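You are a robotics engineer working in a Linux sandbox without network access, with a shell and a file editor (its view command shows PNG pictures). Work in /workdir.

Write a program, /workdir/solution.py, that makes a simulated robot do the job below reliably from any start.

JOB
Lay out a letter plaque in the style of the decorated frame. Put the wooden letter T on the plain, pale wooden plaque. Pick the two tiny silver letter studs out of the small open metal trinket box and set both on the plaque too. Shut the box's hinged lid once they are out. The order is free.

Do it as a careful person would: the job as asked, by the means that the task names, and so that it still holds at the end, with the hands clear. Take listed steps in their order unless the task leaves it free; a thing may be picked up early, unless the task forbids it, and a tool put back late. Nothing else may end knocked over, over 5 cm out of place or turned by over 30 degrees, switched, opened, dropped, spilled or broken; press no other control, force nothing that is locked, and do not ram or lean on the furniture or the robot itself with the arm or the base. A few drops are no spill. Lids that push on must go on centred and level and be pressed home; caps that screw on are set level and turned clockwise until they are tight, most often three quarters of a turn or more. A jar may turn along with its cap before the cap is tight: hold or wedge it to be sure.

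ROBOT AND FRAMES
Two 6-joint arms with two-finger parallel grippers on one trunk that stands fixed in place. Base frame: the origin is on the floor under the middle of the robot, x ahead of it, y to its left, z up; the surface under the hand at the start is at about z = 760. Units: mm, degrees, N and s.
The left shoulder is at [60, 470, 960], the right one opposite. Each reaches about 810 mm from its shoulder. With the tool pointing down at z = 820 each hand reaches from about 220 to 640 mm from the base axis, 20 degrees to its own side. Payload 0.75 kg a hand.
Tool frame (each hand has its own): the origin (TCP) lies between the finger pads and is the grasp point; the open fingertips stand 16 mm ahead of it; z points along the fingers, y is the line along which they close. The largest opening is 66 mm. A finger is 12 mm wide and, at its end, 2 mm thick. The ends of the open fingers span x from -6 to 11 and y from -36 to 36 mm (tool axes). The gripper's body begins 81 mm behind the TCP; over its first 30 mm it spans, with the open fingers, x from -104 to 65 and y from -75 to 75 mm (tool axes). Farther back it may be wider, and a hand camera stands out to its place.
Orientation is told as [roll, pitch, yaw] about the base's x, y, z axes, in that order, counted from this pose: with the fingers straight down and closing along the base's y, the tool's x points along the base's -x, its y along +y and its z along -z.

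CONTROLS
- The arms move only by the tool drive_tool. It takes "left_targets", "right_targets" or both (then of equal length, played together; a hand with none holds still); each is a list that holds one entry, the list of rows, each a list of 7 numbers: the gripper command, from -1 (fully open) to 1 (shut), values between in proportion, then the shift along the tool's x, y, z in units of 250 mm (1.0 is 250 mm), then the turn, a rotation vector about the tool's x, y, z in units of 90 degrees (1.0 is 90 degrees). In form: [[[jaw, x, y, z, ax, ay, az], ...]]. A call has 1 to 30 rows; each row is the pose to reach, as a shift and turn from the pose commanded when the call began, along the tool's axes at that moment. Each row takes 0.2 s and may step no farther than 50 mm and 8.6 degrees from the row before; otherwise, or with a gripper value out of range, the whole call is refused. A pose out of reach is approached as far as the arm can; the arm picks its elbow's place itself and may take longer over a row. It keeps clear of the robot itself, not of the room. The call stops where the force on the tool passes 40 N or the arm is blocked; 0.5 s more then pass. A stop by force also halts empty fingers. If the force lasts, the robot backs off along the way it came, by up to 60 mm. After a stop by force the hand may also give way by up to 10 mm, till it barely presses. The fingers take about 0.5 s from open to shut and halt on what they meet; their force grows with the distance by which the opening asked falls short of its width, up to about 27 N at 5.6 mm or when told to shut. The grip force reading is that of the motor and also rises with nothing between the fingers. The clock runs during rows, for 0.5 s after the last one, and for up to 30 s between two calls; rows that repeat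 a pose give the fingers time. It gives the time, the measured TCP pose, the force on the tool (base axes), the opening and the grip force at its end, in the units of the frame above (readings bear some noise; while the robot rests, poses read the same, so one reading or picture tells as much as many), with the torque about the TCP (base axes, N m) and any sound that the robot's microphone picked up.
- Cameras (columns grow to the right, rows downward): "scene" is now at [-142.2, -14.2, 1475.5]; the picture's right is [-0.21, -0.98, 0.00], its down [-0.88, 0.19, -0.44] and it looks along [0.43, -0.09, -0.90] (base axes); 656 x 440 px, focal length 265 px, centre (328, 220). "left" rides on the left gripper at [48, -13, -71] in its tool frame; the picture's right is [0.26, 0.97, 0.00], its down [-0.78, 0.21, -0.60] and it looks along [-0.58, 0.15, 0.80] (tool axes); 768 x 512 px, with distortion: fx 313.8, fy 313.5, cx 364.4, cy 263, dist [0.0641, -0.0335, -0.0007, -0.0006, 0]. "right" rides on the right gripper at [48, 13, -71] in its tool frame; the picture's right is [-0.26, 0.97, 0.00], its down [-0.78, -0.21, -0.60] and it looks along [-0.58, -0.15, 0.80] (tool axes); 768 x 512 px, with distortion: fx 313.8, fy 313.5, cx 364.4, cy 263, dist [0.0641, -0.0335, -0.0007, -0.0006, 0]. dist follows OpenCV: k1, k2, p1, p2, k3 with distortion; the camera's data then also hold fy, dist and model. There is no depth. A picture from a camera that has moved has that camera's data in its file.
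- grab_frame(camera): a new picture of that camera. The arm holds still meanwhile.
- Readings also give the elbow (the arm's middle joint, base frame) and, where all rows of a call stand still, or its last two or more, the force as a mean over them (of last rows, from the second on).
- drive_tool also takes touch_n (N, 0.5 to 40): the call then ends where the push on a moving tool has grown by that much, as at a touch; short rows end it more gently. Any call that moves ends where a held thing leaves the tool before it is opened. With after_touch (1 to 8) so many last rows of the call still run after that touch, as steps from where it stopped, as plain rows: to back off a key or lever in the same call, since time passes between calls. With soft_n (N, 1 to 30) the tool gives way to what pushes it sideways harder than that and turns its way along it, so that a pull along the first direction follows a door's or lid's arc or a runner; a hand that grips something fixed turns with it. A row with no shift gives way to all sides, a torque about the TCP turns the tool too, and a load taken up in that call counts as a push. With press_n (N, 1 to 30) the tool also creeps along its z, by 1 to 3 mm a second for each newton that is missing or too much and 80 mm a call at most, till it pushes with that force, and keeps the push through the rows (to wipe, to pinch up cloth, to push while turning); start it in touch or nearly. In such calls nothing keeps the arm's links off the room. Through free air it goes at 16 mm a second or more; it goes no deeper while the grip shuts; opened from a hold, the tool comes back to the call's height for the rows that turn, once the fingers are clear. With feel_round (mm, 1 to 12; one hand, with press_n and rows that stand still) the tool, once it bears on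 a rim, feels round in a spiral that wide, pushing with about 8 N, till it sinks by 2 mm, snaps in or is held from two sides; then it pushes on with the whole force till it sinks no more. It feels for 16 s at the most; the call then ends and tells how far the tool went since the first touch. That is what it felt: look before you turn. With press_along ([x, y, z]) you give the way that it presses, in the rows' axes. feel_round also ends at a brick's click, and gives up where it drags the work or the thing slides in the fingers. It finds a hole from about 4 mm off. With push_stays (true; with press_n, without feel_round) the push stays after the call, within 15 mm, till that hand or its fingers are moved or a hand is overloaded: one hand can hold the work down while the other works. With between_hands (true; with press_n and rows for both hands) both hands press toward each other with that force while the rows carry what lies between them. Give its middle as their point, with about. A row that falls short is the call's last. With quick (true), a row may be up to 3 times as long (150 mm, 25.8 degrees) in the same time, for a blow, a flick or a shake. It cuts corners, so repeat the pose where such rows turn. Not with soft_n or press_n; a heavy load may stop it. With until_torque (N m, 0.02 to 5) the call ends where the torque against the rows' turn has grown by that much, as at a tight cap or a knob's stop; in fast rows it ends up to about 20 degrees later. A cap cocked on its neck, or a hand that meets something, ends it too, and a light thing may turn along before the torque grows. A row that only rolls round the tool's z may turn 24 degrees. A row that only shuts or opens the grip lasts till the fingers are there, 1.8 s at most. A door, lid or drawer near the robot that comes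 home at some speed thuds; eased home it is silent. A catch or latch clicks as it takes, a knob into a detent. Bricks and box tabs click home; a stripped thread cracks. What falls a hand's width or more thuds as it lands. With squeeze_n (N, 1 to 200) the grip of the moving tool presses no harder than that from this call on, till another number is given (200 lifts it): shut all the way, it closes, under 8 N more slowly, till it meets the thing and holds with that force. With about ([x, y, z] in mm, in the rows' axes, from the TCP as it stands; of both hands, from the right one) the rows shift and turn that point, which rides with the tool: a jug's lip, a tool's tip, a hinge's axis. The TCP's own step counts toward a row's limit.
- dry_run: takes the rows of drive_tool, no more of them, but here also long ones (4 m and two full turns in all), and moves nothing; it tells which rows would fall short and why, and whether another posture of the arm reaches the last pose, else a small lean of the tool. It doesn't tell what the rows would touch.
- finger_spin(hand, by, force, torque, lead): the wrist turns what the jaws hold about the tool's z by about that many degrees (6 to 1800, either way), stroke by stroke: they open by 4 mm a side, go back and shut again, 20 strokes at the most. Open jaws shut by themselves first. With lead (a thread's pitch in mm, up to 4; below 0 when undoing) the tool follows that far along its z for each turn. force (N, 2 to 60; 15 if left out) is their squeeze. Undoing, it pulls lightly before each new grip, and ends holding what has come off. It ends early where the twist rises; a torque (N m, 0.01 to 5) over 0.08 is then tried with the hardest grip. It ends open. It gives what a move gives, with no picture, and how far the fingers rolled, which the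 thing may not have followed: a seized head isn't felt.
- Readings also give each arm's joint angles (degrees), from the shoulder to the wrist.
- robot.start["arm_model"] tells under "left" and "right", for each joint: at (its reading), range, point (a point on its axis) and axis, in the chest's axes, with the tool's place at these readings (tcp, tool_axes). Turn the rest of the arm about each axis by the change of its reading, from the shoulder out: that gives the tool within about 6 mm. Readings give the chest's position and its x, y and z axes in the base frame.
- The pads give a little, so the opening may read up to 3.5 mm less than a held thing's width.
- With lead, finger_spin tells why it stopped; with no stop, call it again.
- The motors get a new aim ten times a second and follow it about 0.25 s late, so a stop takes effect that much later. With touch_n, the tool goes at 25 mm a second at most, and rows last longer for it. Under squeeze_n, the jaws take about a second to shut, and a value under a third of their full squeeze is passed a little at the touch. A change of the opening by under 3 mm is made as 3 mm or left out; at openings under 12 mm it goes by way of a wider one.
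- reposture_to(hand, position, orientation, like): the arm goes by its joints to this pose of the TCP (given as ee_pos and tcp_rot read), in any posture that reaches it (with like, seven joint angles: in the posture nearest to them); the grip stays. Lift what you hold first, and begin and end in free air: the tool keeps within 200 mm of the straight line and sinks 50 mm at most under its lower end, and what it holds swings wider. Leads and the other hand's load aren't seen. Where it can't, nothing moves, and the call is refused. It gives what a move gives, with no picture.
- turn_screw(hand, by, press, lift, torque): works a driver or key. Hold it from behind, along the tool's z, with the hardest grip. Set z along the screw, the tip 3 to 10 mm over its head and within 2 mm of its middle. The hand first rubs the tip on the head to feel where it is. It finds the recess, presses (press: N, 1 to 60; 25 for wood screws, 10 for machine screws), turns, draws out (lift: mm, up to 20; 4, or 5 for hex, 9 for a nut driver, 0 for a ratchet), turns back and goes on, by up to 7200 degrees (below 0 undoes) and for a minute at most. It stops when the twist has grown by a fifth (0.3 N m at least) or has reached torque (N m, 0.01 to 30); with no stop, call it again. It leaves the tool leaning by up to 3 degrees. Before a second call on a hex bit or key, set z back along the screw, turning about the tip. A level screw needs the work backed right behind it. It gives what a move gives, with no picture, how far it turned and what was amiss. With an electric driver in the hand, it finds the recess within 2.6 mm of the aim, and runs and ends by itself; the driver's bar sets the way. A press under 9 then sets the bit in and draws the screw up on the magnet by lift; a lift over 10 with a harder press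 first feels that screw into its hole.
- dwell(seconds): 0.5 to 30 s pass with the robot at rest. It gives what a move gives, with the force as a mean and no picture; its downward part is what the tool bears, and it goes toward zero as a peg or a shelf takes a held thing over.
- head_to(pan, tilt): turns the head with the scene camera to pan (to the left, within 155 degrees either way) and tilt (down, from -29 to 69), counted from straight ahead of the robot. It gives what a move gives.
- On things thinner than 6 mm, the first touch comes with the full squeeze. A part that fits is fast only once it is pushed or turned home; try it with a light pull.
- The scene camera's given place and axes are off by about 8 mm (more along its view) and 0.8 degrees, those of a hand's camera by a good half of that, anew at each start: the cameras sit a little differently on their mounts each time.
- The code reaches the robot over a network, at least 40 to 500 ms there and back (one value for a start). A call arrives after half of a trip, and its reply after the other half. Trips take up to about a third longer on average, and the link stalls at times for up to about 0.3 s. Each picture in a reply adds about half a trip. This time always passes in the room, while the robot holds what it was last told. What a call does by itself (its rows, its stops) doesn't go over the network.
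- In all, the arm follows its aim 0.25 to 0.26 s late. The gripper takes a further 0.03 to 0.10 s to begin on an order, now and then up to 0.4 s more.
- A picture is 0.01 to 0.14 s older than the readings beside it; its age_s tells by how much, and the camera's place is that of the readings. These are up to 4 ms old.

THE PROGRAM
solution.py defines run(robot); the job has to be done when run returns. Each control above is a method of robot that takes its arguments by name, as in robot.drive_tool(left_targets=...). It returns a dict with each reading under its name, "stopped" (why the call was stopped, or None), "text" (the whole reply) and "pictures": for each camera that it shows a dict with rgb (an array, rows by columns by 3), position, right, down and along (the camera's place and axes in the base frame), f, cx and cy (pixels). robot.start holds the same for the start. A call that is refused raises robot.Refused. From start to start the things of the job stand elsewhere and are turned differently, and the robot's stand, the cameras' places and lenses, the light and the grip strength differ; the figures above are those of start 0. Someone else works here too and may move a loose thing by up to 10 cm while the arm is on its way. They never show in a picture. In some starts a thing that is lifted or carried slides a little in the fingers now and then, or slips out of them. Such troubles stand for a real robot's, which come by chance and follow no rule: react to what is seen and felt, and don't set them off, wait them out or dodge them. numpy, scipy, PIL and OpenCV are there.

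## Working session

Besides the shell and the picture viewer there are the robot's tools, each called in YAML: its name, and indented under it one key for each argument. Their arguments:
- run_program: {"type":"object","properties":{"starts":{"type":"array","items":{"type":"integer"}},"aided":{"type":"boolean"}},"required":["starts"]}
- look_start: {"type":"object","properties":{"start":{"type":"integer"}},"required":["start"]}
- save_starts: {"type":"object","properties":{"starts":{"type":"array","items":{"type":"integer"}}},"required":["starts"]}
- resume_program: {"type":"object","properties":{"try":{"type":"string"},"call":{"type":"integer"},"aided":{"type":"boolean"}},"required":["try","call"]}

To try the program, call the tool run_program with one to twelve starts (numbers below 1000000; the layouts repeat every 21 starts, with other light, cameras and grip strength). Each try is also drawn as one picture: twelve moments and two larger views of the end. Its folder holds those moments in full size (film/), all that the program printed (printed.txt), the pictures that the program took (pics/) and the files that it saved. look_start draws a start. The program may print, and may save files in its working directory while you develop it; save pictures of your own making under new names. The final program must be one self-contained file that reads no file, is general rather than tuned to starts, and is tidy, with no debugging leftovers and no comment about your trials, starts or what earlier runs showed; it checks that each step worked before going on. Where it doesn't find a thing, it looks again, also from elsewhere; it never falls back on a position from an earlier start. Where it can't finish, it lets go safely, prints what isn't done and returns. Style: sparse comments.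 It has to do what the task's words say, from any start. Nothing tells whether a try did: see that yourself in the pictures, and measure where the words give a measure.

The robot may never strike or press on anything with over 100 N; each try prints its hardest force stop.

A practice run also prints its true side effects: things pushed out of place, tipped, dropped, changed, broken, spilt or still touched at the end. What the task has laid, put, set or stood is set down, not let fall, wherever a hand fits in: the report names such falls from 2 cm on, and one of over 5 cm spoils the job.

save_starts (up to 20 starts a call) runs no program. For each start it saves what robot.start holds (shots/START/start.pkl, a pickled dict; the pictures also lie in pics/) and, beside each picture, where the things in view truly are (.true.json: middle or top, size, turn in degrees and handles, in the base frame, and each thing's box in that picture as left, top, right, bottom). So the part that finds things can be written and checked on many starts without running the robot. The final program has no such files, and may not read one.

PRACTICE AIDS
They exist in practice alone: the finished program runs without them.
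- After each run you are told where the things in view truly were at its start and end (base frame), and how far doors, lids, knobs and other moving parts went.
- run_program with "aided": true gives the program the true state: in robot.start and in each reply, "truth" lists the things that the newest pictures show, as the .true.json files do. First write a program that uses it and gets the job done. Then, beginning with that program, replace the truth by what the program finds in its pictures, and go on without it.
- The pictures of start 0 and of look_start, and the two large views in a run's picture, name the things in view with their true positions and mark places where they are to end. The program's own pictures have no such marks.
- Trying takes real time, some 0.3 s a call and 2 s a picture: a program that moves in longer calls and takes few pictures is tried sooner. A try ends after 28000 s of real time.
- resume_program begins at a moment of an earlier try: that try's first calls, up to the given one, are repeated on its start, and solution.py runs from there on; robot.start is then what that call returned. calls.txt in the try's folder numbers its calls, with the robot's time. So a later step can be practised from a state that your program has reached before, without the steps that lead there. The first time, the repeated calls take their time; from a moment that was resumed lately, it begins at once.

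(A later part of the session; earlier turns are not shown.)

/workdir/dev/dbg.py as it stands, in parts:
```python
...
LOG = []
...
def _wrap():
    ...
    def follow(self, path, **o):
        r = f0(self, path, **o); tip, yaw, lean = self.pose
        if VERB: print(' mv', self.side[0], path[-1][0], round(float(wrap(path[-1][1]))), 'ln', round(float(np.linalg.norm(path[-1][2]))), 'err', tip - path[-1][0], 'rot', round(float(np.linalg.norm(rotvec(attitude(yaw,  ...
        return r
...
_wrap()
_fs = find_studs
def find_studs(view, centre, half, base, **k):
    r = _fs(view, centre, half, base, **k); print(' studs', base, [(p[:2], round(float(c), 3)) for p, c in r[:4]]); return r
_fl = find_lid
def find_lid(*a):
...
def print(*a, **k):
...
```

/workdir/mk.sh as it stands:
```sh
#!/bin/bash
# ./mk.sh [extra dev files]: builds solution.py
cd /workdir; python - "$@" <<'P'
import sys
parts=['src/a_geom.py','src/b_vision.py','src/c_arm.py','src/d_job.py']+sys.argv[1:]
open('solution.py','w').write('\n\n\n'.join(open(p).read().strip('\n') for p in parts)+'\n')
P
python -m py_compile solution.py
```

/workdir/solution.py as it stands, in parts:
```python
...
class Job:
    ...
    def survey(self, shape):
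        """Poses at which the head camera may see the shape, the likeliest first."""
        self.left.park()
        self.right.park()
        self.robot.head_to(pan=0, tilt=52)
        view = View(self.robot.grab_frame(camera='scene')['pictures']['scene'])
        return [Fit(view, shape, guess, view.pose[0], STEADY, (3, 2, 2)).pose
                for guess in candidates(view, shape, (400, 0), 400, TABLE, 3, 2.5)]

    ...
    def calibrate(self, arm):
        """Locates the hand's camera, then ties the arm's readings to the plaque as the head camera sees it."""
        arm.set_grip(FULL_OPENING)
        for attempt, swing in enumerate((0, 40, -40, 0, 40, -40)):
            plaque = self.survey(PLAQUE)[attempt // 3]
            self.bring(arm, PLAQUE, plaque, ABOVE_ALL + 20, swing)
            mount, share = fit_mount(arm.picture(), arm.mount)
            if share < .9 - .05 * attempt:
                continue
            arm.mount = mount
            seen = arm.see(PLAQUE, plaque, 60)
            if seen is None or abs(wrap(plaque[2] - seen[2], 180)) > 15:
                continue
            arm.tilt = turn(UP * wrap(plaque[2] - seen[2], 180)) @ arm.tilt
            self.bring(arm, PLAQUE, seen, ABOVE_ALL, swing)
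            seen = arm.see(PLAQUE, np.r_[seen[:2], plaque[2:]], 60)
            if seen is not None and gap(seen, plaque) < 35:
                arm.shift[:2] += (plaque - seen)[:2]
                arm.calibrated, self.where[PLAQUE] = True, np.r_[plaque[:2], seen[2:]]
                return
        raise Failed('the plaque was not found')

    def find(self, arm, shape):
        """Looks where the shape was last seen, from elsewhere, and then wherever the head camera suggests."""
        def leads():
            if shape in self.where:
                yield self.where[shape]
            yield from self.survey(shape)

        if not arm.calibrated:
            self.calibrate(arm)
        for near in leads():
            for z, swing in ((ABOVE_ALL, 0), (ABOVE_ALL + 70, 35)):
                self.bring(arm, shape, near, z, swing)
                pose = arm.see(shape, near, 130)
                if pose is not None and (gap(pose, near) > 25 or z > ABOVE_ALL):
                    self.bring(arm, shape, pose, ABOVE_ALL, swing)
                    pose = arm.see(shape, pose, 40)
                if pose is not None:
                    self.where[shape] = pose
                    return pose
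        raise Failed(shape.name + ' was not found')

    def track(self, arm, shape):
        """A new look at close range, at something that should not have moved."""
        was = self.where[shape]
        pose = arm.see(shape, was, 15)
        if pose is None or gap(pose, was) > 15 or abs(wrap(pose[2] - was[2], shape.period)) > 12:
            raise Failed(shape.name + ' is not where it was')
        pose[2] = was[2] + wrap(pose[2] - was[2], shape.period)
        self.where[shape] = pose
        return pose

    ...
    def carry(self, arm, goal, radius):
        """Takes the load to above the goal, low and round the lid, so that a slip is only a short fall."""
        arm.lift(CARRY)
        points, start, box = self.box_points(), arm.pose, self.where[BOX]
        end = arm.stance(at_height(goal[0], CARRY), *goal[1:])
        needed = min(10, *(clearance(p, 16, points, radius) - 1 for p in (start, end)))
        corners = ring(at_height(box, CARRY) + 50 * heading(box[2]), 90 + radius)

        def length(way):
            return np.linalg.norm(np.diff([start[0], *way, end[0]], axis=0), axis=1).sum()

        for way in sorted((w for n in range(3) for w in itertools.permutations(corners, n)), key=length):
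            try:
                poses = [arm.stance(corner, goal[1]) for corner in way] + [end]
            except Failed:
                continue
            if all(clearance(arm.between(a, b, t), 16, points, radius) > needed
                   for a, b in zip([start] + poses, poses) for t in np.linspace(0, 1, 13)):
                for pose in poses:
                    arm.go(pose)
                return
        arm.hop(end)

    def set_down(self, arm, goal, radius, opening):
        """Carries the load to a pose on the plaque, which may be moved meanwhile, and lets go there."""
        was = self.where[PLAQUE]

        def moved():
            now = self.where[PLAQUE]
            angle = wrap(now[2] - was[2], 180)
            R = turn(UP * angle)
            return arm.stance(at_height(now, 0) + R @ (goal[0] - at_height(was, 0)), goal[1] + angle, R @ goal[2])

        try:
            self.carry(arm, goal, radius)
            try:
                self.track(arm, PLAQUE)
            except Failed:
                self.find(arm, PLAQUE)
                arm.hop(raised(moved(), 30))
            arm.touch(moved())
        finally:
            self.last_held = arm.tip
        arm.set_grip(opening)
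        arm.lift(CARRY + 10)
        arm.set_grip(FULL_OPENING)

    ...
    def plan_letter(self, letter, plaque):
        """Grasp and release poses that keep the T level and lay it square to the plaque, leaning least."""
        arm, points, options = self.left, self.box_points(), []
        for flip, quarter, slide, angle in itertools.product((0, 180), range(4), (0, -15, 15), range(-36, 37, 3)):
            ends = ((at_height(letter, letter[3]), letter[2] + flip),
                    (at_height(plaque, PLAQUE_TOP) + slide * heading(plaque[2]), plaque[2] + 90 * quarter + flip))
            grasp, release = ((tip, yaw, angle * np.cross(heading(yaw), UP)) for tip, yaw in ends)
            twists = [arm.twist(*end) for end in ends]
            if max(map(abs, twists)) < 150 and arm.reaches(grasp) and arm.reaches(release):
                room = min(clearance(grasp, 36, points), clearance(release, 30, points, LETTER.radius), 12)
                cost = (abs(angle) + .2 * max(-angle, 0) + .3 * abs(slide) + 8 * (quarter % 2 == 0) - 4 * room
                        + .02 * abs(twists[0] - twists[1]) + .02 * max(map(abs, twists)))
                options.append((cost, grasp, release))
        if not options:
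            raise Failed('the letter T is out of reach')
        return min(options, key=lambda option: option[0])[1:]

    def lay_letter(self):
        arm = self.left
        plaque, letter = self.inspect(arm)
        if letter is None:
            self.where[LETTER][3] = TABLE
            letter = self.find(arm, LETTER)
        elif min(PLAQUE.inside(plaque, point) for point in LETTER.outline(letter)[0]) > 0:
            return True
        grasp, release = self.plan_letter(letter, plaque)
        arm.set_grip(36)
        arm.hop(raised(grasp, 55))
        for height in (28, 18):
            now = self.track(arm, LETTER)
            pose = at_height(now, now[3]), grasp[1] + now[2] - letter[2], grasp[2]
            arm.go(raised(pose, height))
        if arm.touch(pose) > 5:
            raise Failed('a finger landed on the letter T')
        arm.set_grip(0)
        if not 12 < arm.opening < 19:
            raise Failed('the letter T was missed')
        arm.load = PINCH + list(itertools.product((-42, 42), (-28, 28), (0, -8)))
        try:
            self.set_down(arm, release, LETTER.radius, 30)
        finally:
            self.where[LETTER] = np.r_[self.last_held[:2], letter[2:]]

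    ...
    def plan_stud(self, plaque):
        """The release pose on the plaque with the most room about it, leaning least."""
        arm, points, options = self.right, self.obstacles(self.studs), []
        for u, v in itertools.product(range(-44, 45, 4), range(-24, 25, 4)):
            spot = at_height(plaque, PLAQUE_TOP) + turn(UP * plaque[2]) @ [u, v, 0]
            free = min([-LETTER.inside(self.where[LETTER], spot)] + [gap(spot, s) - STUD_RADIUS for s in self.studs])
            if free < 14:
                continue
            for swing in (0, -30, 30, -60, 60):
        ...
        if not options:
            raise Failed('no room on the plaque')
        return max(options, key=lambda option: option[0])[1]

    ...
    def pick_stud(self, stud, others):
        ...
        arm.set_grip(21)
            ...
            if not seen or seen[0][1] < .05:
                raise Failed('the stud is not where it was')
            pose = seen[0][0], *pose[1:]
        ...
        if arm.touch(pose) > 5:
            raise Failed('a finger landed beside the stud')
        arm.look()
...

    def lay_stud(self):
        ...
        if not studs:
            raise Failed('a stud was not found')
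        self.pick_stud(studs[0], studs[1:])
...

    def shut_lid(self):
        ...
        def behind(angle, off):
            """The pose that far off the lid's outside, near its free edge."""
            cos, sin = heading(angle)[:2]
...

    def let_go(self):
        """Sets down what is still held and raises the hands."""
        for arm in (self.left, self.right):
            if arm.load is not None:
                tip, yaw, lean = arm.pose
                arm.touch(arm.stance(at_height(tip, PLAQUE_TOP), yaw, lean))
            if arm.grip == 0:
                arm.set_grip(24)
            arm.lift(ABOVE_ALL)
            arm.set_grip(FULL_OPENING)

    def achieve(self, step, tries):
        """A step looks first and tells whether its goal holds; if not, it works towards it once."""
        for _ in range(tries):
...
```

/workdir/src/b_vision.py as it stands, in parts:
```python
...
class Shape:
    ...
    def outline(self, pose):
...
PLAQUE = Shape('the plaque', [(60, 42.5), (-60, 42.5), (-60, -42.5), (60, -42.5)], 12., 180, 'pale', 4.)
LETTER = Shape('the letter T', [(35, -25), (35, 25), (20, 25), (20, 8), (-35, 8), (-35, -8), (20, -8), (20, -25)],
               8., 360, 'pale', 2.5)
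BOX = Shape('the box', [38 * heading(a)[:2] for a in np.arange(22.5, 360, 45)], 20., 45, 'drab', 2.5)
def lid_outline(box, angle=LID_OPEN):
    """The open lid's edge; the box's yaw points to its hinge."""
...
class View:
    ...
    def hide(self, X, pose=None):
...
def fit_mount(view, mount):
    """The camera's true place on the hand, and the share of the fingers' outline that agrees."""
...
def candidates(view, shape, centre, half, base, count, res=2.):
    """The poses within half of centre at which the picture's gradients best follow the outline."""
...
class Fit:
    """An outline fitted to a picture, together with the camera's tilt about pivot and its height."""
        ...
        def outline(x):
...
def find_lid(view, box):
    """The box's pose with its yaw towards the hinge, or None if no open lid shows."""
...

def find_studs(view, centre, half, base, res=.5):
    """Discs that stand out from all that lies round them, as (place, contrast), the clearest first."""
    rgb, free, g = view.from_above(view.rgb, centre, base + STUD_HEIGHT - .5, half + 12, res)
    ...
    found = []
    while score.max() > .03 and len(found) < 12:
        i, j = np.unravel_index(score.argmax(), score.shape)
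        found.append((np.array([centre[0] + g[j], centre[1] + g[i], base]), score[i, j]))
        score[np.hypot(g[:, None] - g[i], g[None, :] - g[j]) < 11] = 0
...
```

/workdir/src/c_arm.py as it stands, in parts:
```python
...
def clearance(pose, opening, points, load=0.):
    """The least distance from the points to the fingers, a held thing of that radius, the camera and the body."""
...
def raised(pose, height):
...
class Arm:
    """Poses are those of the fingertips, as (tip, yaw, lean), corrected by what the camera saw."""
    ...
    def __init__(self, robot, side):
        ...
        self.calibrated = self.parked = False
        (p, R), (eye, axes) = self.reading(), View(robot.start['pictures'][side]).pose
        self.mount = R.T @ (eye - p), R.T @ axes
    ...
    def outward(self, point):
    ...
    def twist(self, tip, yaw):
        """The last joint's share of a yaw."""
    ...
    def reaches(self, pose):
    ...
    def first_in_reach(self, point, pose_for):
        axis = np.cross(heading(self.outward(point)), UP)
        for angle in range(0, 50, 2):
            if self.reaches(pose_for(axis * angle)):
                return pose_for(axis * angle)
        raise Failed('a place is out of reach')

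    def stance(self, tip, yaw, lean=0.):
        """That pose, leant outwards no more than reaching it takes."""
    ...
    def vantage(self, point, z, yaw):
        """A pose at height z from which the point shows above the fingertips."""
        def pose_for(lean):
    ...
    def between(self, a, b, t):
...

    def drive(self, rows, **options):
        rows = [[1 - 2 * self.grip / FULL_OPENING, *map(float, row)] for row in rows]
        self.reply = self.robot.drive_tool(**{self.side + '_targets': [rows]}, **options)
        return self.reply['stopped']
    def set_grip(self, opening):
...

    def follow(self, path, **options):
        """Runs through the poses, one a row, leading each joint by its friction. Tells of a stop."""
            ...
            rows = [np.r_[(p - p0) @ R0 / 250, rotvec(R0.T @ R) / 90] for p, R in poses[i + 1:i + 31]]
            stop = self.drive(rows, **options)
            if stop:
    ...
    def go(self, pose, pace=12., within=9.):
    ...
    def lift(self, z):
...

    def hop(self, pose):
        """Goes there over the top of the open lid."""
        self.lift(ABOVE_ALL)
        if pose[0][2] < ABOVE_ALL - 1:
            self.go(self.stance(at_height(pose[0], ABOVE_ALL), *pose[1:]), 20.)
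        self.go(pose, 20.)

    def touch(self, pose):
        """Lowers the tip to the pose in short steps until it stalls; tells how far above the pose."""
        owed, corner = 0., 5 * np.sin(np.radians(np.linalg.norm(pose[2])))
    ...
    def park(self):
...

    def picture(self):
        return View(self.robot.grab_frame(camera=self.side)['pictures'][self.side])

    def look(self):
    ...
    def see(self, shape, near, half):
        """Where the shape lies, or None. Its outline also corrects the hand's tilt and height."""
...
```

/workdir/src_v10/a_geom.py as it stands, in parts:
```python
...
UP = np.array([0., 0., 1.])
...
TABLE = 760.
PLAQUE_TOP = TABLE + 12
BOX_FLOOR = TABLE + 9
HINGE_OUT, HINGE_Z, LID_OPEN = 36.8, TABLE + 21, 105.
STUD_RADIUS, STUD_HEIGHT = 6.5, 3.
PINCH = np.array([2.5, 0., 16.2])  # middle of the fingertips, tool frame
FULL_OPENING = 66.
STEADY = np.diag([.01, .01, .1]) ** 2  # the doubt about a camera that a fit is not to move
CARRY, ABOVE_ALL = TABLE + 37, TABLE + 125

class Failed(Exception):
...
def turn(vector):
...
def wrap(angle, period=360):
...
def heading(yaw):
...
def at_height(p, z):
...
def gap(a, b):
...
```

```bash
cd /workdir && python - <<'P'
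p='src/c_arm.py'; s=open(p).read()
a=s.index('    def hop'); b=s.index('    def touch')
s=s[:a]+'''    def hop(self, pose):
        """Goes there over the top of the open lid."""
        z = max(ABOVE_ALL, self.tip[2], pose[0][2])
        self.lift(z)
        if pose[0][2] < z - 12:
            self.go(self.stance(at_height(pose[0], z), *pose[1:]), 20., 20.)
        self.go(pose, 20.)

'''+s[b:]
s=s.replace('''    def follow(self, path, **options):''','''    def grasp(self, least, most, hull):
        self.set_grip(0)
        if not least < self.opening < most:
            raise Failed('the grasp missed')
        self.load, self.last_held = PINCH + hull, self.tip

    def follow(self, path):''')
s=s.replace("stop = self.drive(rows, **options)","stop = self.drive(rows)").replace("def drive(self, rows, **options):","def drive(self, rows):").replace("[rows]}, **options)","[rows]})")
s=s.replace('''    def picture(self):
        return View(self.robot.grab_frame(camera=self.side)['pictures'][self.side])
''','''    def let_go(self):
        """Sets down what is still held and raises the open hand."""
        if self.load is not None:
            tip, yaw, lean = self.pose
            self.touch(self.stance(at_height(tip, PLAQUE_TOP), yaw, lean))
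        if self.grip == 0:
            self.set_grip(self.opening + 9)
        self.lift(ABOVE_ALL)
        self.set_grip(FULL_OPENING)

    def picture(self):
        return View(self.robot.grab_frame(camera=self.side)['pictures'][self.side])
''')
open(p,'w').write(s)
P
cat > src/d_job.py <<'E'
# ---------------------------------------------------------------- the job

def ring(centre, radius, count=12):
    return np.array([centre + radius * heading(a) for a in np.arange(0, 360, 360 / count)])


class Job:
    def __init__(self, robot):
        self.robot = robot
        self.left, self.right = Arm(robot, 'left'), Arm(robot, 'right')
        self.where = {}
        self.studs = []  # those that lie well on the plaque
        self.letter_laid = self.lid_shut = False
        self.setbacks = 0

    @property
    def variation(self):
        """A turn of the hand that differs after each setback, so that no attempt repeats the last."""
        return (0, 25, -25)[self.setbacks % 3]

    def survey(self, shape):
        """Poses at which the head camera may see the shape, the likeliest first."""
        self.left.park()
        self.right.park()
        self.robot.head_to(pan=0, tilt=52)
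        view = View(self.robot.grab_frame(camera='scene')['pictures']['scene'])
        return [Fit(view, shape, guess, view.pose[0], STEADY, (3, 2, 2)).pose
                for guess in candidates(view, shape, (400, 0), 400, TABLE, 3, 2.5)]

    def bring(self, arm, place, z=ABOVE_ALL, swing=0.):
        """Takes the hand's camera to where it sees the place."""
        (self.right if arm is self.left else self.left).park()
        arm.hop(arm.vantage(at_height(place, PLAQUE_TOP), z, arm.outward(place) + swing + self.variation))

    def calibrate(self, arm):
        """Locates the hand's camera, then ties the arm's readings to the plaque as the head camera sees it."""
        arm.set_grip(FULL_OPENING)
        for attempt, swing in enumerate((0, 40, -40, 0, 40, -40)):
            plaque = self.survey(PLAQUE)[attempt // 3]
            self.bring(arm, plaque, ABOVE_ALL + 20 if attempt < 3 else HIGH, swing)
            mount, share = fit_mount(arm.picture(), arm.mount)
            if share < .9 - .05 * attempt:
                continue
            arm.mount = mount
            seen = arm.see(PLAQUE, plaque, 60)
            if seen is None or abs(wrap(plaque[2] - seen[2], 180)) > 15:
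                continue
            arm.tilt = turn(UP * wrap(plaque[2] - seen[2], 180)) @ arm.tilt
            self.bring(arm, seen, ABOVE_ALL, swing)
            seen = arm.see(PLAQUE, np.r_[seen[:2], plaque[2:]], 60)
            if seen is not None and gap(seen, plaque) < 35:
                arm.shift[:2] += (plaque - seen)[:2]
                arm.calibrated, self.where[PLAQUE] = True, np.r_[plaque[:2], seen[2:]]
                return
        raise Failed('the plaque was not found')

    def find(self, arm, shape):
        """Looks where the shape was last seen, from elsewhere, and then wherever the head camera suggests."""
        def leads():
            yield self.where[shape], ABOVE_ALL, 0
            yield self.where[shape], HIGH, 35
            for near in self.survey(shape):
                yield near, HIGH, 0

        if not arm.calibrated:
            self.calibrate(arm)
        for near, z, swing in leads():
            self.bring(arm, near, z, swing)
            pose = arm.see(shape, near, 130)
            if pose is not None and (gap(pose, near) > 25 or z > ABOVE_ALL):
                self.bring(arm, pose, ABOVE_ALL, swing)
                pose = arm.see(shape, pose, 40)
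            if pose is not None:
                self.where[shape] = pose
                return pose
        raise Failed(shape.name + ' was not found')

    def track(self, arm, shape):
        """A new look at close range, at something that should not have moved."""
        was = self.where[shape]
        pose = arm.see(shape, was, 15)
        if pose is None or gap(pose, was) > 15 or abs(wrap(pose[2] - was[2], shape.period)) > 12:
            raise Failed(shape.name + ' is not where it was')
        pose[2] = was[2] + wrap(pose[2] - was[2], shape.period)
        self.where[shape] = pose
        return pose

    def find_box(self):
        """The open box, its yaw towards the hinge, and the studs in it."""
        was = self.where[BOX]
        pose = self.find(self.right, BOX)
        box = find_lid(self.right.view, pose)
        if box is None:
            self.where[BOX] = was
            raise Failed('the open lid was not found')
        self.where[BOX] = box
        return box, find_studs(self.right.view, box, 27, BOX_FLOOR, .075)[:2 - len(self.studs) // 2]

    def get_bearings(self):
        for shape in (LETTER, BOX):
            self.where[shape] = self.survey(shape)[0]
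        self.find_box()
        return True

    def obstacles(self, shapes=(), studs=()):
        """Points on the box, its open lid, and these shapes and studs."""
        box = self.where[BOX]
        (rim, _, out), lid = BOX.outline(box), lid_outline(box)[0]
        middle = lid.mean(0)
        points = [rim, rim - 3 * out, lid, (lid + middle) / 2, middle + 17 * heading(box[2])]
        for shape in shapes:
            edge, _, out = shape.outline(self.where[shape])
            points += [edge, edge - 4 * out, edge - 8 * out]
        return np.vstack(points + [ring(stud + UP * STUD_HEIGHT, STUD_RADIUS) for stud in studs])

    def carry(self, arm, goal, radius):
        """Takes the load to above the goal, low and round the lid, so that a slip is only a short fall."""
        arm.lift(CARRY)
        points, start, box = self.obstacles(), arm.pose, self.where[BOX]
        end = arm.stance(at_height(goal[0], CARRY), *goal[1:])
        needed = min(10, *(clearance(p, 16, points, radius) - 1 for p in (start, end)))
        corners = ring(at_height(box, CARRY) + 50 * heading(box[2]), 90 + radius)

        def length(way):
            return np.linalg.norm(np.diff([start[0], *way, end[0]], axis=0), axis=1).sum()

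        for way in sorted((w for n in range(3) for w in itertools.permutations(corners, n)), key=length):
            try:
                poses = [arm.stance(corner, goal[1]) for corner in way] + [end]
            except Failed:
                continue
            if all(clearance(arm.between(a, b, t), 16, points, radius) > needed
                   for a, b in zip([start] + poses, poses) for t in np.linspace(0, 1, 13)):
                for pose in poses:
                    arm.go(pose)
                return
        arm.hop(end)

    def set_down(self, arm, goal, radius, opening):
        """Carries the load to a pose on the plaque, which may be moved meanwhile, and lets go there."""
        was = self.where[PLAQUE]

        def moved():
            now = self.where[PLAQUE]
            angle = wrap(now[2] - was[2], 180)
            R = turn(UP * angle)
            return arm.stance(at_height(now, 0) + R @ (goal[0] - at_height(was, 0)), goal[1] + angle, R @ goal[2])

        self.carry(arm, goal, radius)
        try:
            self.track(arm, PLAQUE)
        except Failed:
            self.find(arm, PLAQUE)
            arm.hop(raised(moved(), 30))
        arm.touch(moved())
        arm.set_grip(opening)
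        arm.let_go()

    def inspect(self, arm):
        """Notes what lies well on the plaque. Gives the T's pose if it is on it, and ill-placed studs."""
        plaque = self.find(arm, PLAQUE)
        view = arm.view
        best = max((Fit(view, LETTER, guess, view.pose[0], STEADY, (5, 3, 3))
                    for guess in candidates(view, LETTER, plaque, 85, PLAQUE_TOP, 4, 1.5)), key=lambda fit: fit.score)
        letter, perched = None, []
        if best.score > .62 and PLAQUE.inside(plaque, best.pose) > -20:
            letter = self.where[LETTER] = best.pose
            perched = [s for s in find_studs(view, letter, 45, PLAQUE_TOP + LETTER.height, .11)
                       if LETTER.inside(letter, s) > 0]
        self.letter_laid = letter is not None and min(PLAQUE.inside(plaque, p) for p in LETTER.outline(letter)[0]) > -1
        lying = [s for s in find_studs(view, plaque, 75, PLAQUE_TOP, .11)
                 if PLAQUE.inside(plaque, s) > 0 and all(gap(s, p) > 9 for p in perched)]
        good = [PLAQUE.inside(plaque, s) > 5 and LETTER.inside(self.where[LETTER], s) < -5 for s in lying]
        self.studs = [s for s, ok in zip(lying, good) if ok]
        return letter, perched + [s for s, ok in zip(lying, good) if not ok]

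    def plan_letter(self, letter, plaque):
        """Grasp and release poses that keep the T level and lay it square to the plaque, leaning least."""
        arm, options = self.left, []
        beside, ahead = self.obstacles([PLAQUE] * int(letter[3] == TABLE)), self.obstacles(studs=self.studs)
        for flip, angle, slide, hold in itertools.product((0, 180), range(0, 360, 45), (0, -15, 15), (0, -22)):
            yaw = plaque[2] + angle
            ends = ((at_height(letter, letter[3]) + hold * heading(letter[2]), letter[2] + flip),
                    (at_height(plaque, PLAQUE_TOP) + slide * heading(plaque[2]) + hold * heading(yaw), yaw + flip))
            twists = [arm.twist(*end) for end in ends]
            for lean in sorted(range(-36, 37, 3), key=abs):
                grasp, release = ((tip, yaw, lean * np.cross(heading(yaw), UP)) for tip, yaw in ends)
                if max(map(abs, twists)) < 150 and arm.reaches(grasp) and arm.reaches(release):
                    room = min(clearance(grasp, 36, beside), clearance(release, 30, ahead, LETTER.radius - hold), 12)
                    cost = (abs(lean) + .2 * max(-lean, 0) + .3 * abs(slide) - .6 * hold - 4 * room
                            + {90: 0, 0: 8}.get(angle % 180, 25)
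                            + .02 * abs(twists[0] - twists[1]) + .02 * max(map(abs, twists)))
                    options.append((cost, grasp, release, hold))
                    break
        if not options:
            raise Failed('the letter T is out of reach')
        return min(options, key=lambda option: option[0])[1:]

    def lay_letter(self):
        arm = self.left
        letter = self.inspect(arm)[0]
        if self.letter_laid:
            return True
        if letter is None:
            self.where[LETTER][3] = TABLE
            letter = self.find(arm, LETTER)
        grasp, release, hold = self.plan_letter(letter, self.where[PLAQUE])
        arm.set_grip(36)
        arm.hop(raised(grasp, 55))
        for height in (28, 18):
            now = self.track(arm, LETTER)
            pose = at_height(now, now[3]) + hold * heading(now[2]), grasp[1] + now[2] - letter[2], grasp[2]
            arm.go(raised(pose, height))
        if arm.touch(pose) > 5:
            raise Failed('a finger landed on the letter T')
        length = 42 - hold
        arm.grasp(13, 19, list(itertools.product((-length, length), (-28, 28), (0, -8))))
        try:
            self.set_down(arm, release, LETTER.radius - hold, 30)
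        finally:
            self.where[LETTER] = np.r_[arm.last_held[:2], letter[2:]]

    def plan_stud(self):
        """The release pose on the plaque with the most room about it, leaning least."""
        arm, plaque, points, options = self.right, self.where[PLAQUE], self.obstacles([LETTER], self.studs), []
        for u, v in itertools.product(range(-44, 45, 4), range(-24, 25, 4)):
            spot = at_height(plaque, PLAQUE_TOP) + turn(UP * plaque[2]) @ [u, v, 0]
            free = min([-LETTER.inside(self.where[LETTER], spot)] + [gap(spot, s) - STUD_RADIUS for s in self.studs])
            if free < 14:
                continue
            for swing in (0, -30, 30, -60, 60):
                pose = arm.stance(spot, arm.outward(spot) + swing)
                lean = np.linalg.norm(pose[2])
                room = min(clearance(pose, 21, points), clearance(raised(pose, 30), 21, points), 10)
                merit = (3 * room + min(PLAQUE.inside(plaque, spot), 26) + .5 * min(free, 22)
                         - lean * (.5 + abs(swing) / 120) - abs(swing) / 20)
                options.append((merit, pose))
        if not options:
            raise Failed('no room on the plaque')
        return max(options, key=lambda option: option[0])[1]

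    def find_dropped_stud(self):
        """Searches the desk round where a stud was last held."""
        arm = self.right
        centre = at_height(self.where[BOX] if arm.last_held is None else arm.last_held, TABLE)
        for place, swing in ((centre, 0), (centre, 60), (centre, -60), *((p, 0) for p in ring(centre, 100, 6))):
            self.bring(arm, place, ABOVE_ALL, swing)
            view = arm.look()
            view.hide(lid_outline(self.where[BOX])[0])
            for shape in (BOX, PLAQUE):
                top = shape.outline(self.where[shape])[0]
                view.hide(np.vstack([top, top - UP * shape.height]))
            for stud in find_studs(view, place, 85, TABLE, .11):
                return stud
        raise Failed('a stud was not found')

    def pick_stud(self, stud, others):
        arm = self.right
        points = self.obstacles({TABLE: [PLAQUE], PLAQUE_TOP: [LETTER]}.get(stud[2], []), others)
        poses = [arm.stance(stud, yaw) for yaw in arm.outward(stud) + np.arange(-140, 141, 5)]
        liked = self.where[BOX][2] + self.variation
        pose = max(poses, key=lambda p: min(clearance(p, 21, points), 7) - abs(wrap(p[1] - liked)) / 50)
        arm.set_grip(21)
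        arm.hop(raised(pose, 48))
        for height in (26, 16):
            if stud[2] == BOX_FLOOR:
                self.track(arm, BOX)
            else:
                arm.look()
            seen = find_studs(arm.view, pose[0], 9, stud[2], .05)
            if not seen:
                raise Failed('the stud is not where it was')
            pose = seen[0], *pose[1:]
            arm.go(raised(pose, height))
        if arm.touch(pose) > 5:
            raise Failed('a finger landed beside the stud')
        arm.grasp(8, 14, ring(-2 * UP, 8))

    def lay_stud(self):
        astray = self.inspect(self.right)[1]
        inside = [] if self.lid_shut else self.find_box()[1]
        if len(self.studs) >= 2 and not inside:
            return True
        release = self.plan_stud()
        studs = inside or astray or [self.find_dropped_stud()]
        self.pick_stud(studs[0], studs[1:] + self.studs)
        self.set_down(self.right, release, STUD_RADIUS, 21)

    def shut_lid(self):
        if self.lid_shut:
            return True
        arm, (box, inside) = self.right, self.find_box()
        if inside:
            raise Failed('a stud is still in the box')

        def behind(angle, off):
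            """The pose that far off the lid's outside, near its free edge."""
            cos, sin = heading(angle)[:2]
            return arm.stance(at_height(box, HINGE_Z) + heading(box[2]) * (HINGE_OUT - 58 * cos + off * sin)
                              + UP * (58 * sin + off * cos), box[2])

        arm.set_grip(0)
        arm.hop(behind(LID_OPEN, 24))
        arm.go(behind(LID_OPEN, 12), 4.)
        arm.follow([behind(angle, 8) for angle in np.arange(LID_OPEN, 12, -3.5)])
        pressed = abs(arm.touch(behind(0, 7.5))) < 5
        arm.lift(ABOVE_ALL)
        arm.set_grip(FULL_OPENING)
        self.bring(arm, box)
        self.lid_shut = pressed and find_lid(arm.look(), box) is None
        if not self.lid_shut:
            raise Failed('the lid did not shut')
        return True

    def review(self):
        self.inspect(self.right)
        return True

    def undone(self):
        return [text for done, text in ((self.letter_laid, 'the letter T is not on the plaque'),
                                        (len(self.studs) >= 2, 'the studs are not both on the plaque'),
                                        (self.lid_shut, 'the lid is not shut')) if not done]

    def clear_hands(self, park=False):
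        for arm in (self.left, self.right):
            for _ in range(2):
                try:
                    arm.let_go()
                    if park:
                        arm.park()
                    break
                except (Failed, self.robot.Refused) as why:
                    print('Clearing the', arm.side, 'hand:', why)

    def achieve(self, step, tries):
        """A step looks first and tells whether its goal holds; if not, it works towards it once."""
        for _ in range(tries):
            try:
                if step():
                    return True
            except (Failed, self.robot.Refused) as why:
                print('Setback:', why)
                self.setbacks += 1
                self.clear_hands()
        return False


def run(robot):
    job = Job(robot)
    if job.achieve(job.get_bearings, 3):
        for _ in range(2):
            for step, tries in ((job.lay_letter, 6), (job.lay_stud, 8), (job.shut_lid, 3), (job.review, 2)):
                job.achieve(step, tries)
            if not job.undone():
                break
    job.clear_hands(park=True)
    print('Not done: ' + '; '.join(job.undone()) if job.undone() else 'Done.')
E
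python - <<'P'
p='/workdir/src/a_geom.py'; s=open(p).read()
s=s.replace("CARRY, ABOVE_ALL = TABLE + 37, TABLE + 125","CARRY, ABOVE_ALL, HIGH = TABLE + 37, TABLE + 125, TABLE + 195")
open(p,'w').write(s)
p='/workdir/src/b_vision.py'; s=open(p).read()
s=s.replace('''def find_studs(view, centre, half, base, res=.5):
    """Discs that stand out from all that lies round them, as (place, contrast), the clearest first."""''','''def find_studs(view, centre, half, base, least, res=.5):
    """The places of discs that stand out that much from all that lies round them, the clearest first."""''')
s=s.replace('''    while score.max() > .03 and len(found) < 12:''','''    while score.max() > least:''')
s=s.replace('''found.append((np.array([centre[0] + g[j], centre[1] + g[i], base]), score[i, j]))''','''found.append(np.array([centre[0] + g[j], centre[1] + g[i], base]))''')
open(p,'w').write(s)
P
python - <<'P'
import json,glob
T=json.load(open(sorted(glob.glob('/workdir/shots/0/**/*scene*.true.json',recursive=True))[0]))
T=T if isinstance(T,list) else list(T.values())[0]
for t in T:
    z=t.get('foot_top_z',[0,t['centre'][2]])[1]
    if z>785: print(t['name'],t['centre'],t.get('size'),z)
P
```

```text
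Traceback (most recent call last):
  File "<stdin>", line 4, in <module>
TypeError: 'float' object is not iterable
```

```bash
cd /workdir && python - <<'P'
import json,glob
seen={}
for f in sorted(glob.glob('/workdir/shots/0/**/*.true.json',recursive=True)):
    T=json.load(open(f))
    if isinstance(T,dict): T=[v for v in T.values() if isinstance(v,list) and v and isinstance(v[0],dict)][0]
    for t in T: seen[(t['name'],tuple(t['centre']))]=t
for t in seen.values():
    z=t.get('foot_top_z',[0,t['centre'][2]])[1]
    if z>779: print(t['name'],t['centre'],t.get('size'),z)
P
```

```text
trinket box lid [409.0, -55.0, 816.0] None 816.0
hole press lever [516.0, -360.0, 895.0] None 895.0
hole press pin [565.0, -360.0, 830.0] None 830.0
hole press [553.0, -360.0, 810.0] [72.0, 145.0, 100.0] 860.0
trinket box [390.0, -100.0, 770.0] [76.0, 76.0, 20.0] 780.0
```

View /workdir/start0/pics/000_scene.png

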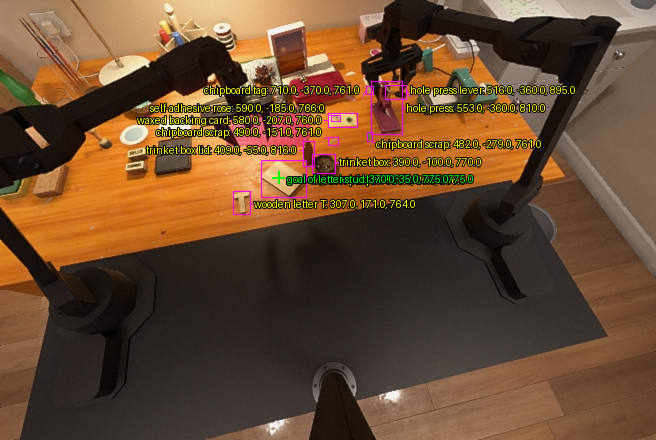

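```bash
cd /workdir && ./mk.sh && cat > a19.py <<'E'
import pickle,json,glob,time
exec(open('solution.py').read())
np.set_printoptions(suppress=True,precision=0,linewidth=200)
class R: pass
for s in range(21):
    r=R(); r.start=pickle.load(open(f'shots/{s}/start.pkl','rb'))
    T={}
    for f in glob.glob(f'shots/{s}/**/*.true.json',recursive=True):
        d=json.load(open(f))
        if isinstance(d,dict): d=[v for v in d.values() if isinstance(v,list) and v and isinstance(v[0],dict)][0]
        for t in d: T[t['name']]=t
    if 'wooden letter T' not in T: print(s,'no T'); continue
    j=Job(r)
    P,L,B=T['wooden plaque'],T['wooden letter T'],T['trinket box']
    j.where={PLAQUE:np.r_[P['centre'][:2],P['yaw'],TABLE],LETTER:np.r_[L['centre'][:2],L['yaw']+90,TABLE],BOX:np.r_[B['centre'][:2],67.5,TABLE]}
    t=time.time(); g,rel,hold=j.plan_letter(j.where[LETTER],j.where[PLAQUE]); t1=time.time()-t
    ang=wrap(rel[1]-g[1]+j.where[LETTER][2]-P['yaw'])
    j.where[LETTER]=np.r_[(rel[0]-hold*heading(P['yaw']+ang))[:2],P['yaw']+ang,PLAQUE_TOP]
    out=[]
    t=time.time()
    for k in range(2):
        p=j.plan_stud(); out.append(f'{turn(UP*-P["yaw"])@(p[0]-at_height(P["centre"],772))} ln{np.linalg.norm(p[2]):.0f} sw{j.right.twist(*p[:2]):.0f} room{clearance(p,21,j.obstacles([LETTER],j.studs)):.0f}'); j.studs.append(p[0])
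    print(s,P['centre'][:2],L['centre'][:2],'lean %.0f ang %.0f hold %d slide %.0f room %.0f'%(np.linalg.norm(g[2]),ang,hold,gap(j.where[LETTER],P['centre']),clearance(rel,30,j.obstacles(),43)),*out,'%.1f %.1f'%(t1,time.time()-t))
E
python a19.py
python - <<'P'
p='/workdir/dev/dbg.py'; s=open(p).read()
a=s.index('_fs = find_studs'); b=s.index('_fl = find_lid')
s=s[:a]+'''import inspect as _i
def find_studs(view, centre, half, base, least, _fs=find_studs):
    r = _fs(view, centre, half, base, least); lo, hi = 0.02, .4
    LOG[-1].setdefault('studs', []).append((centre, half, base, r))
    print(' studs', base, [p[:2] for p in r]); return r
'''+s[b:]
s=s.replace("'w', self.opening, (r","'F', round(float(np.linalg.norm(self.reply[self.side + '_wrist_force']))), 'w', self.opening, (r").replace("(r or '')[:70]","(r or '')[:150]")
open(p,'w').write(s)
P
cat > dev/inject.py <<'E'
# ---- fault injection: opens the jaws for a moment during a carry
_count = {}
def _drive(self, rows, _d=Arm.drive):
    if not _count:
        rng = np.random.default_rng(int(abs(self.robot.start['left_ee_pos'][0] * 10 + self.robot.start['right_wrist_force'][0] * 1000)))
        _count.update(left=[rng.integers(*SPAN['left'])], right=[rng.integers(*SPAN['right']), rng.integers(*SPAN['right']) + 40])
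    due = _count[self.side]
    if self.load is not None and due:
        if due[0] < len(rows):
            k = due.pop(0); row = [*map(float, rows[k])]
            full = [[1, *map(float, r)] for r in rows[:k + 1]][-22:] if k < 22 else None
            if full:
                self.reply = self.robot.drive_tool(**{self.side + '_targets': [full + [[.2, *row]] * 3 + [[1, *row]] * 4]})
                print('INJECTED', self.side, self.tip)
                return 'injected'
            due.insert(0, 0)
        else:
            due[0] -= len(rows)
    return _d(self, rows)
Arm.drive = _drive
SPAN = dict(left=(8, 30), right=(7, 24))
E
./mk.sh dev/dbg.py dev/inject.py
```

```text
0 [370.0, 35.0] [307.0, 171.0] lean 0 ang -90 hold 0 slide 0 room 11 [-32.   8.   0.] ln0 sw0 room12 [-44. -16.   0.] ln0 sw0 room6 0.0 0.4
1 [440.0, -68.0] [451.0, 223.0] lean 27 ang -90 hold 0 slide 0 room 50 [32.  8.  0.] ln0 sw0 room13 [-32.   8.   0.] ln6 sw0 room12 0.2 0.3
2 [481.0, 24.0] [451.0, 180.0] lean 15 ang 90 hold 0 slide 0 room 72 [-32.  -4.   0.] ln14 sw0 room10 [-44.  24.   0.] ln12 sw0 room10 0.1 0.5
3 [339.0, 87.0] [359.0, 224.0] lean 0 ang 90 hold 0 slide 0 room 28 [-32. -16.   0.] ln8 sw0 room16 [-40.  16.   0.] ln6 sw0 room10 0.0 0.5
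4 [368.0, 41.0] [441.0, 177.0] lean 0 ang -90 hold 0 slide 0 room 11 [-36.   8.   0.] ln6 sw0 room12 [-44. -24.   0.] ln0 sw-60 room11 0.1 0.4
5 [337.0, 73.0] [397.0, 215.0] lean 0 ang 90 hold 0 slide 0 room 98 [ 36. -16.   0.] ln2 sw0 room13 [36.  8.  0.] ln6 sw-30 room9 0.1 0.4
6 [288.0, 37.0] [382.0, 195.0] lean 0 ang -90 hold 0 slide 0 room 44 [-36.   0.   0.] ln0 sw0 room12 [36. -0.  0.] ln0 sw0 room11 0.1 0.3
7 [384.0, 27.0] [307.0, 165.0] lean 0 ang 90 hold 0 slide 0 room 11 [40. -4.  0.] ln16 sw-30 room10 [44. 24.  0.] ln12 sw30 room8 0.0 0.3
8 [444.0, 57.0] [476.0, 221.0] lean 0 ang 90 hold 0 slide 0 room 11 [ 32. -16.   0.] ln16 sw0 room18 [44. 12.  0.] ln12 sw0 room11 0.0 0.5
9 [435.0, 57.0] [325.0, 200.0] lean 0 ang -90 hold 0 slide 0 room 45 [-32.  12.   0.] ln20 sw0 room10 [-44. -24.   0.] ln10 sw-60 room12 0.1 0.5
10 [326.0, 40.0] [369.0, 159.0] lean 0 ang -90 hold 0 slide 0 room 12 [-32.   8.   0.] ln0 sw-30 room13 [36. 16.  0.] ln14 sw0 room10 0.0 0.3
11 [461.0, -33.0] [373.0, 117.0] lean 27 ang -90 hold 0 slide 15 room 76 [24. 16.  0.] ln16 sw0 room9 [ 32. -12.   0.] ln12 sw-30 room10 0.1 0.3Traceback (most recent call last):
  File "/workdir/a19.py", line 22, in <module>
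    p=j.plan_stud(); out.append(f'{turn(UP*-P["yaw"])@(p[0]-at_height(P["centre"],772))} ln{np.linalg.norm(p[2]):.0f} sw{j.right.twist(*p[:2]):.0f} room{clearance(p,21,j.obstacles([LETTER],j.studs)):.0f}'); j.studs.append(p[0])
  File "<string>", line 840, in plan_stud
  File "<string>", line 462, in stance
  File "<string>", line 458, in first_in_reach
Failed: a place is out of reach
```

```bash
cd /workdir && python - <<'P'
p='src/c_arm.py'; s=open(p).read()
s=s.replace('''        for angle in range(0, 50, 2):
            if self.reaches(pose_for(axis * angle)):
                return pose_for(axis * angle)
        raise Failed('a place is out of reach')
''','''        for angle in range(0, 37, 2):
            pose = pose_for(axis * angle)
            if self.reaches(pose):
                break
        return pose
''')
open(p,'w').write(s)
p='src/d_job.py'; s=open(p).read()
s=s.replace('''        corners = ring(at_height(box, CARRY) + 50 * heading(box[2]), 90 + radius)

        def length(way):
            return np.linalg.norm(np.diff([start[0], *way, end[0]], axis=0), axis=1).sum()

        for way in sorted((w for n in range(3) for w in itertools.permutations(corners, n)), key=length):
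            try:
                poses = [arm.stance(corner, goal[1]) for corner in way] + [end]
            except Failed:
                continue
            if all(clearance(arm.between(a, b, t), 16, points, radius) > needed
                   for a, b in zip([start] + poses, poses) for t in np.linspace(0, 1, 13)):
                for pose in poses:
                    arm.go(pose)
                return
''','''        corners = [arm.stance(p, goal[1]) for p in ring(at_height(box, CARRY) + 50 * heading(box[2]), 90 + radius)]
        ways = [(start, *way, end) for n in range(3) for way in itertools.permutations(filter(arm.reaches, corners), n)]
        for way in sorted(ways, key=lambda way: sum(gap(a[0], b[0]) for a, b in zip(way, way[1:]))):
            if all(clearance(arm.between(a, b, t), 16, points, radius) > needed
                   for a, b in zip(way, way[1:]) for t in np.linspace(0, 1, 13)):
                for pose in way[1:]:
                    arm.go(pose)
                return
''')
s=s.replace('''                         - lean * (.5 + abs(swing) / 120) - abs(swing) / 20)
''','''                         - lean * (.5 + abs(swing) / 120) - abs(swing) / 20 - 20 * (not arm.reaches(pose)))
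''')
open(p,'w').write(s)
P
./mk.sh; sed -i 's/for s in range(21)/for s in range(11,21)/' a19.py; python a19.py; ./mk.sh dev/dbg.py dev/inject.py
```

```text
11 [461.0, -33.0] [373.0, 117.0] lean 27 ang -90 hold 0 slide 15 room 76 [24. 16.  0.] ln16 sw0 room9 [ 32. -12.   0.] ln12 sw-30 room10 0.1 0.4
12 [349.0, 147.0] [491.0, 198.0] lean 0 ang 90 hold 0 slide 0 room 126 [-32.  -8.   0.] ln26 sw0 room11 [-44.  24.   0.] ln18 sw30 room13 0.0 0.6
13 [359.0, 27.0] [412.0, 191.0] lean 0 ang 90 hold 0 slide 0 room 11 [-32.  -4.   0.] ln0 sw-30 room10 [-44.  24.   0.] ln0 sw0 room9 0.1 0.4
14 [368.0, -52.0] [327.0, 164.0] lean 15 ang 90 hold 0 slide 0 room 26 [-32. -16.   0.] ln0 sw-30 room10 [-44.  12.   0.] ln0 sw0 room10 0.1 0.3
15 [294.0, -77.0] [378.0, 199.0] lean 9 ang -180 hold 0 slide 0 room 31 [ 40. -24.   0.] ln0 sw0 room10 [40. 24.  0.] ln0 sw-60 room10 0.1 0.1
16 [406.0, 15.0] [449.0, 250.0] lean 3 ang -90 hold 0 slide 0 room 14 [36. 12.  0.] ln2 sw0 room11 [ 40. -12.   0.] ln8 sw0 room7 0.1 0.4
17 [341.0, 10.0] [467.0, 201.0] lean 0 ang 90 hold 0 slide 0 room 28 [ 32. -16.   0.] ln0 sw-30 room11 [-36. -16.   0.] ln0 sw0 room11 0.0 0.3
18 [394.0, 60.0] [427.0, 199.0] lean 0 ang -90 hold 0 slide 0 room 36 [-36.   4.   0.] ln18 sw0 room10 [36.  4.  0.] ln20 sw0 room9 0.1 0.5
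19 [373.0, -26.0] [414.0, 204.0] lean 6 ang -90 hold 0 slide 15 room 38 [20.  0.  0.] ln0 sw0 room11 [36. 20.  0.] ln0 sw-30 room11 0.1 0.3
20 [347.0, -22.0] [355.0, 194.0] lean 3 ang 90 hold 0 slide 0 room 15 [ 36. -16.   0.] ln0 sw0 room12 [-32. -16.   0.] ln0 sw-60 room11 0.1 0.3
```

```bash
cd /workdir && python - <<'P'
p='src/d_job.py'; s=open(p).read()
s=s.replace("clearance(raised(pose, 30), 21, points), 10)","clearance(raised(pose, 30), 21, points), 9)")
s=s.replace('''merit = (3 * room + min(PLAQUE.inside(plaque, spot), 26) + .5 * min(free, 22)
                         - lean * (.5 + abs(swing) / 120)''','''merit = (4 * room - max(gap(spot, plaque), 30) + .5 * min(free, 22)
                         - lean * (.5 + abs(swing) / 120)''')
s=s.replace("range(-44, 45, 4), range(-24, 25, 4)","range(-42, 43, 3), range(-24, 25, 3)")
open(p,'w').write(s)
P
./mk.sh; sed -i 's/for s in range(11,21)/for s in range(21)/' a19.py; python a19.py | cut -d']' -f3-; ./mk.sh dev/dbg.py dev/inject.py
```

```text
 lean 0 ang -90 hold 0 slide 0 room 11 [-30.   6.   0.] ln2 sw0 room10 [33. 21.  0.] ln18 sw-30 room9 0.0 0.5
 lean 27 ang -90 hold 0 slide 0 room 50 [30.  6.  0.] ln0 sw0 room11 [-30.   6.   0.] ln6 sw0 room10 0.2 0.5
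 lean 15 ang 90 hold 0 slide 0 room 72 [-30.  -6.   0.] ln16 sw0 room11 [-42.  21.   0.] ln12 sw0 room9 0.1 0.8
 lean 0 ang 90 hold 0 slide 0 room 28 [-30.  -6.   0.] ln8 sw0 room11 [36. -6.  0.] ln26 sw0 room10 0.0 0.7
 lean 0 ang -90 hold 0 slide 0 room 11 [-30.   6.   0.] ln6 sw-30 room9 [-42. -24.   0.] ln0 sw-60 room9 0.1 0.6
 lean 0 ang 90 hold 0 slide 0 room 98 [33. -6.  0.] ln4 sw0 room11 [-30.  -6.   0.] ln18 sw30 room11 0.1 0.7
 lean 0 ang -90 hold 0 slide 0 room 44 [-33.   3.   0.] ln0 sw0 room9 [30.  6.  0.] ln2 sw-60 room10 0.1 0.5
 lean 0 ang 90 hold 0 slide 0 room 11 [39.  3.  0.] ln14 sw-30 room9 [ 42. -24.   0.] ln20 sw-60 room9 0.1 0.6
 lean 0 ang 90 hold 0 slide 0 room 11 [30. -6.  0.] ln16 sw0 room11 [42. 21.  0.] ln12 sw0 room10 0.0 0.9
 lean 0 ang -90 hold 0 slide 0 room 45 [-33.   9.   0.] ln20 sw0 room9 [42.  0.  0.] ln30 sw0 room9 0.1 0.8
 lean 0 ang -90 hold 0 slide 0 room 12 [-30.   6.   0.] ln0 sw-30 room11 [30.  9.  0.] ln12 sw-30 room11 0.0 0.6
 lean 27 ang -90 hold 0 slide 15 room 76 [24. 18.  0.] ln16 sw0 room11 [ 27. -12.   0.] ln10 sw-30 room10 0.1 0.7
 lean 0 ang 90 hold 0 slide 0 room 126 [-30.  -9.   0.] ln28 sw0 room10 [-42.  15.   0.] ln20 sw30 room9 0.0 0.9
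 lean 0 ang 90 hold 0 slide 0 room 11 [-33.  -3.   0.] ln0 sw-30 room9 [36.  3.  0.] ln14 sw-30 room9 0.1 0.6
 lean 15 ang 90 hold 0 slide 0 room 26 [-30.  -6.   0.] ln0 sw-60 room11 [27. -6.  0.] ln0 sw-60 room9 0.1 0.4
 lean 9 ang -180 hold 0 slide 0 room 31 [  6. -24.   0.] ln0 sw-30 room8 [ 3. 24.  0.] ln0 sw-30 room7 0.1 0.1
 lean 3 ang -90 hold 0 slide 0 room 14 [30.  6.  0.] ln4 sw-60 room11 [42. 24.  0.] ln0 sw0 room8 0.1 0.6
 lean 0 ang 90 hold 0 slide 0 room 28 [30. -9.  0.] ln0 sw-30 room9 [-30.  -6.   0.] ln0 sw-60 room10 0.0 0.5
 lean 0 ang -90 hold 0 slide 0 room 36 [-33.   3.   0.] ln16 sw0 room10 [36.  0.  0.] ln20 sw0 room9 0.1 0.7
 lean 6 ang -90 hold 0 slide 15 room 38 [18.  3.  0.] ln0 sw0 room9 [18. 24.  0.] ln2 sw0 room9 0.1 0.4
 lean 3 ang 90 hold 0 slide 0 room 15 [30. -3.  0.] ln0 sw60 room9 [-30.  -3.   0.] ln0 sw-60 room9 0.1 0.5
```

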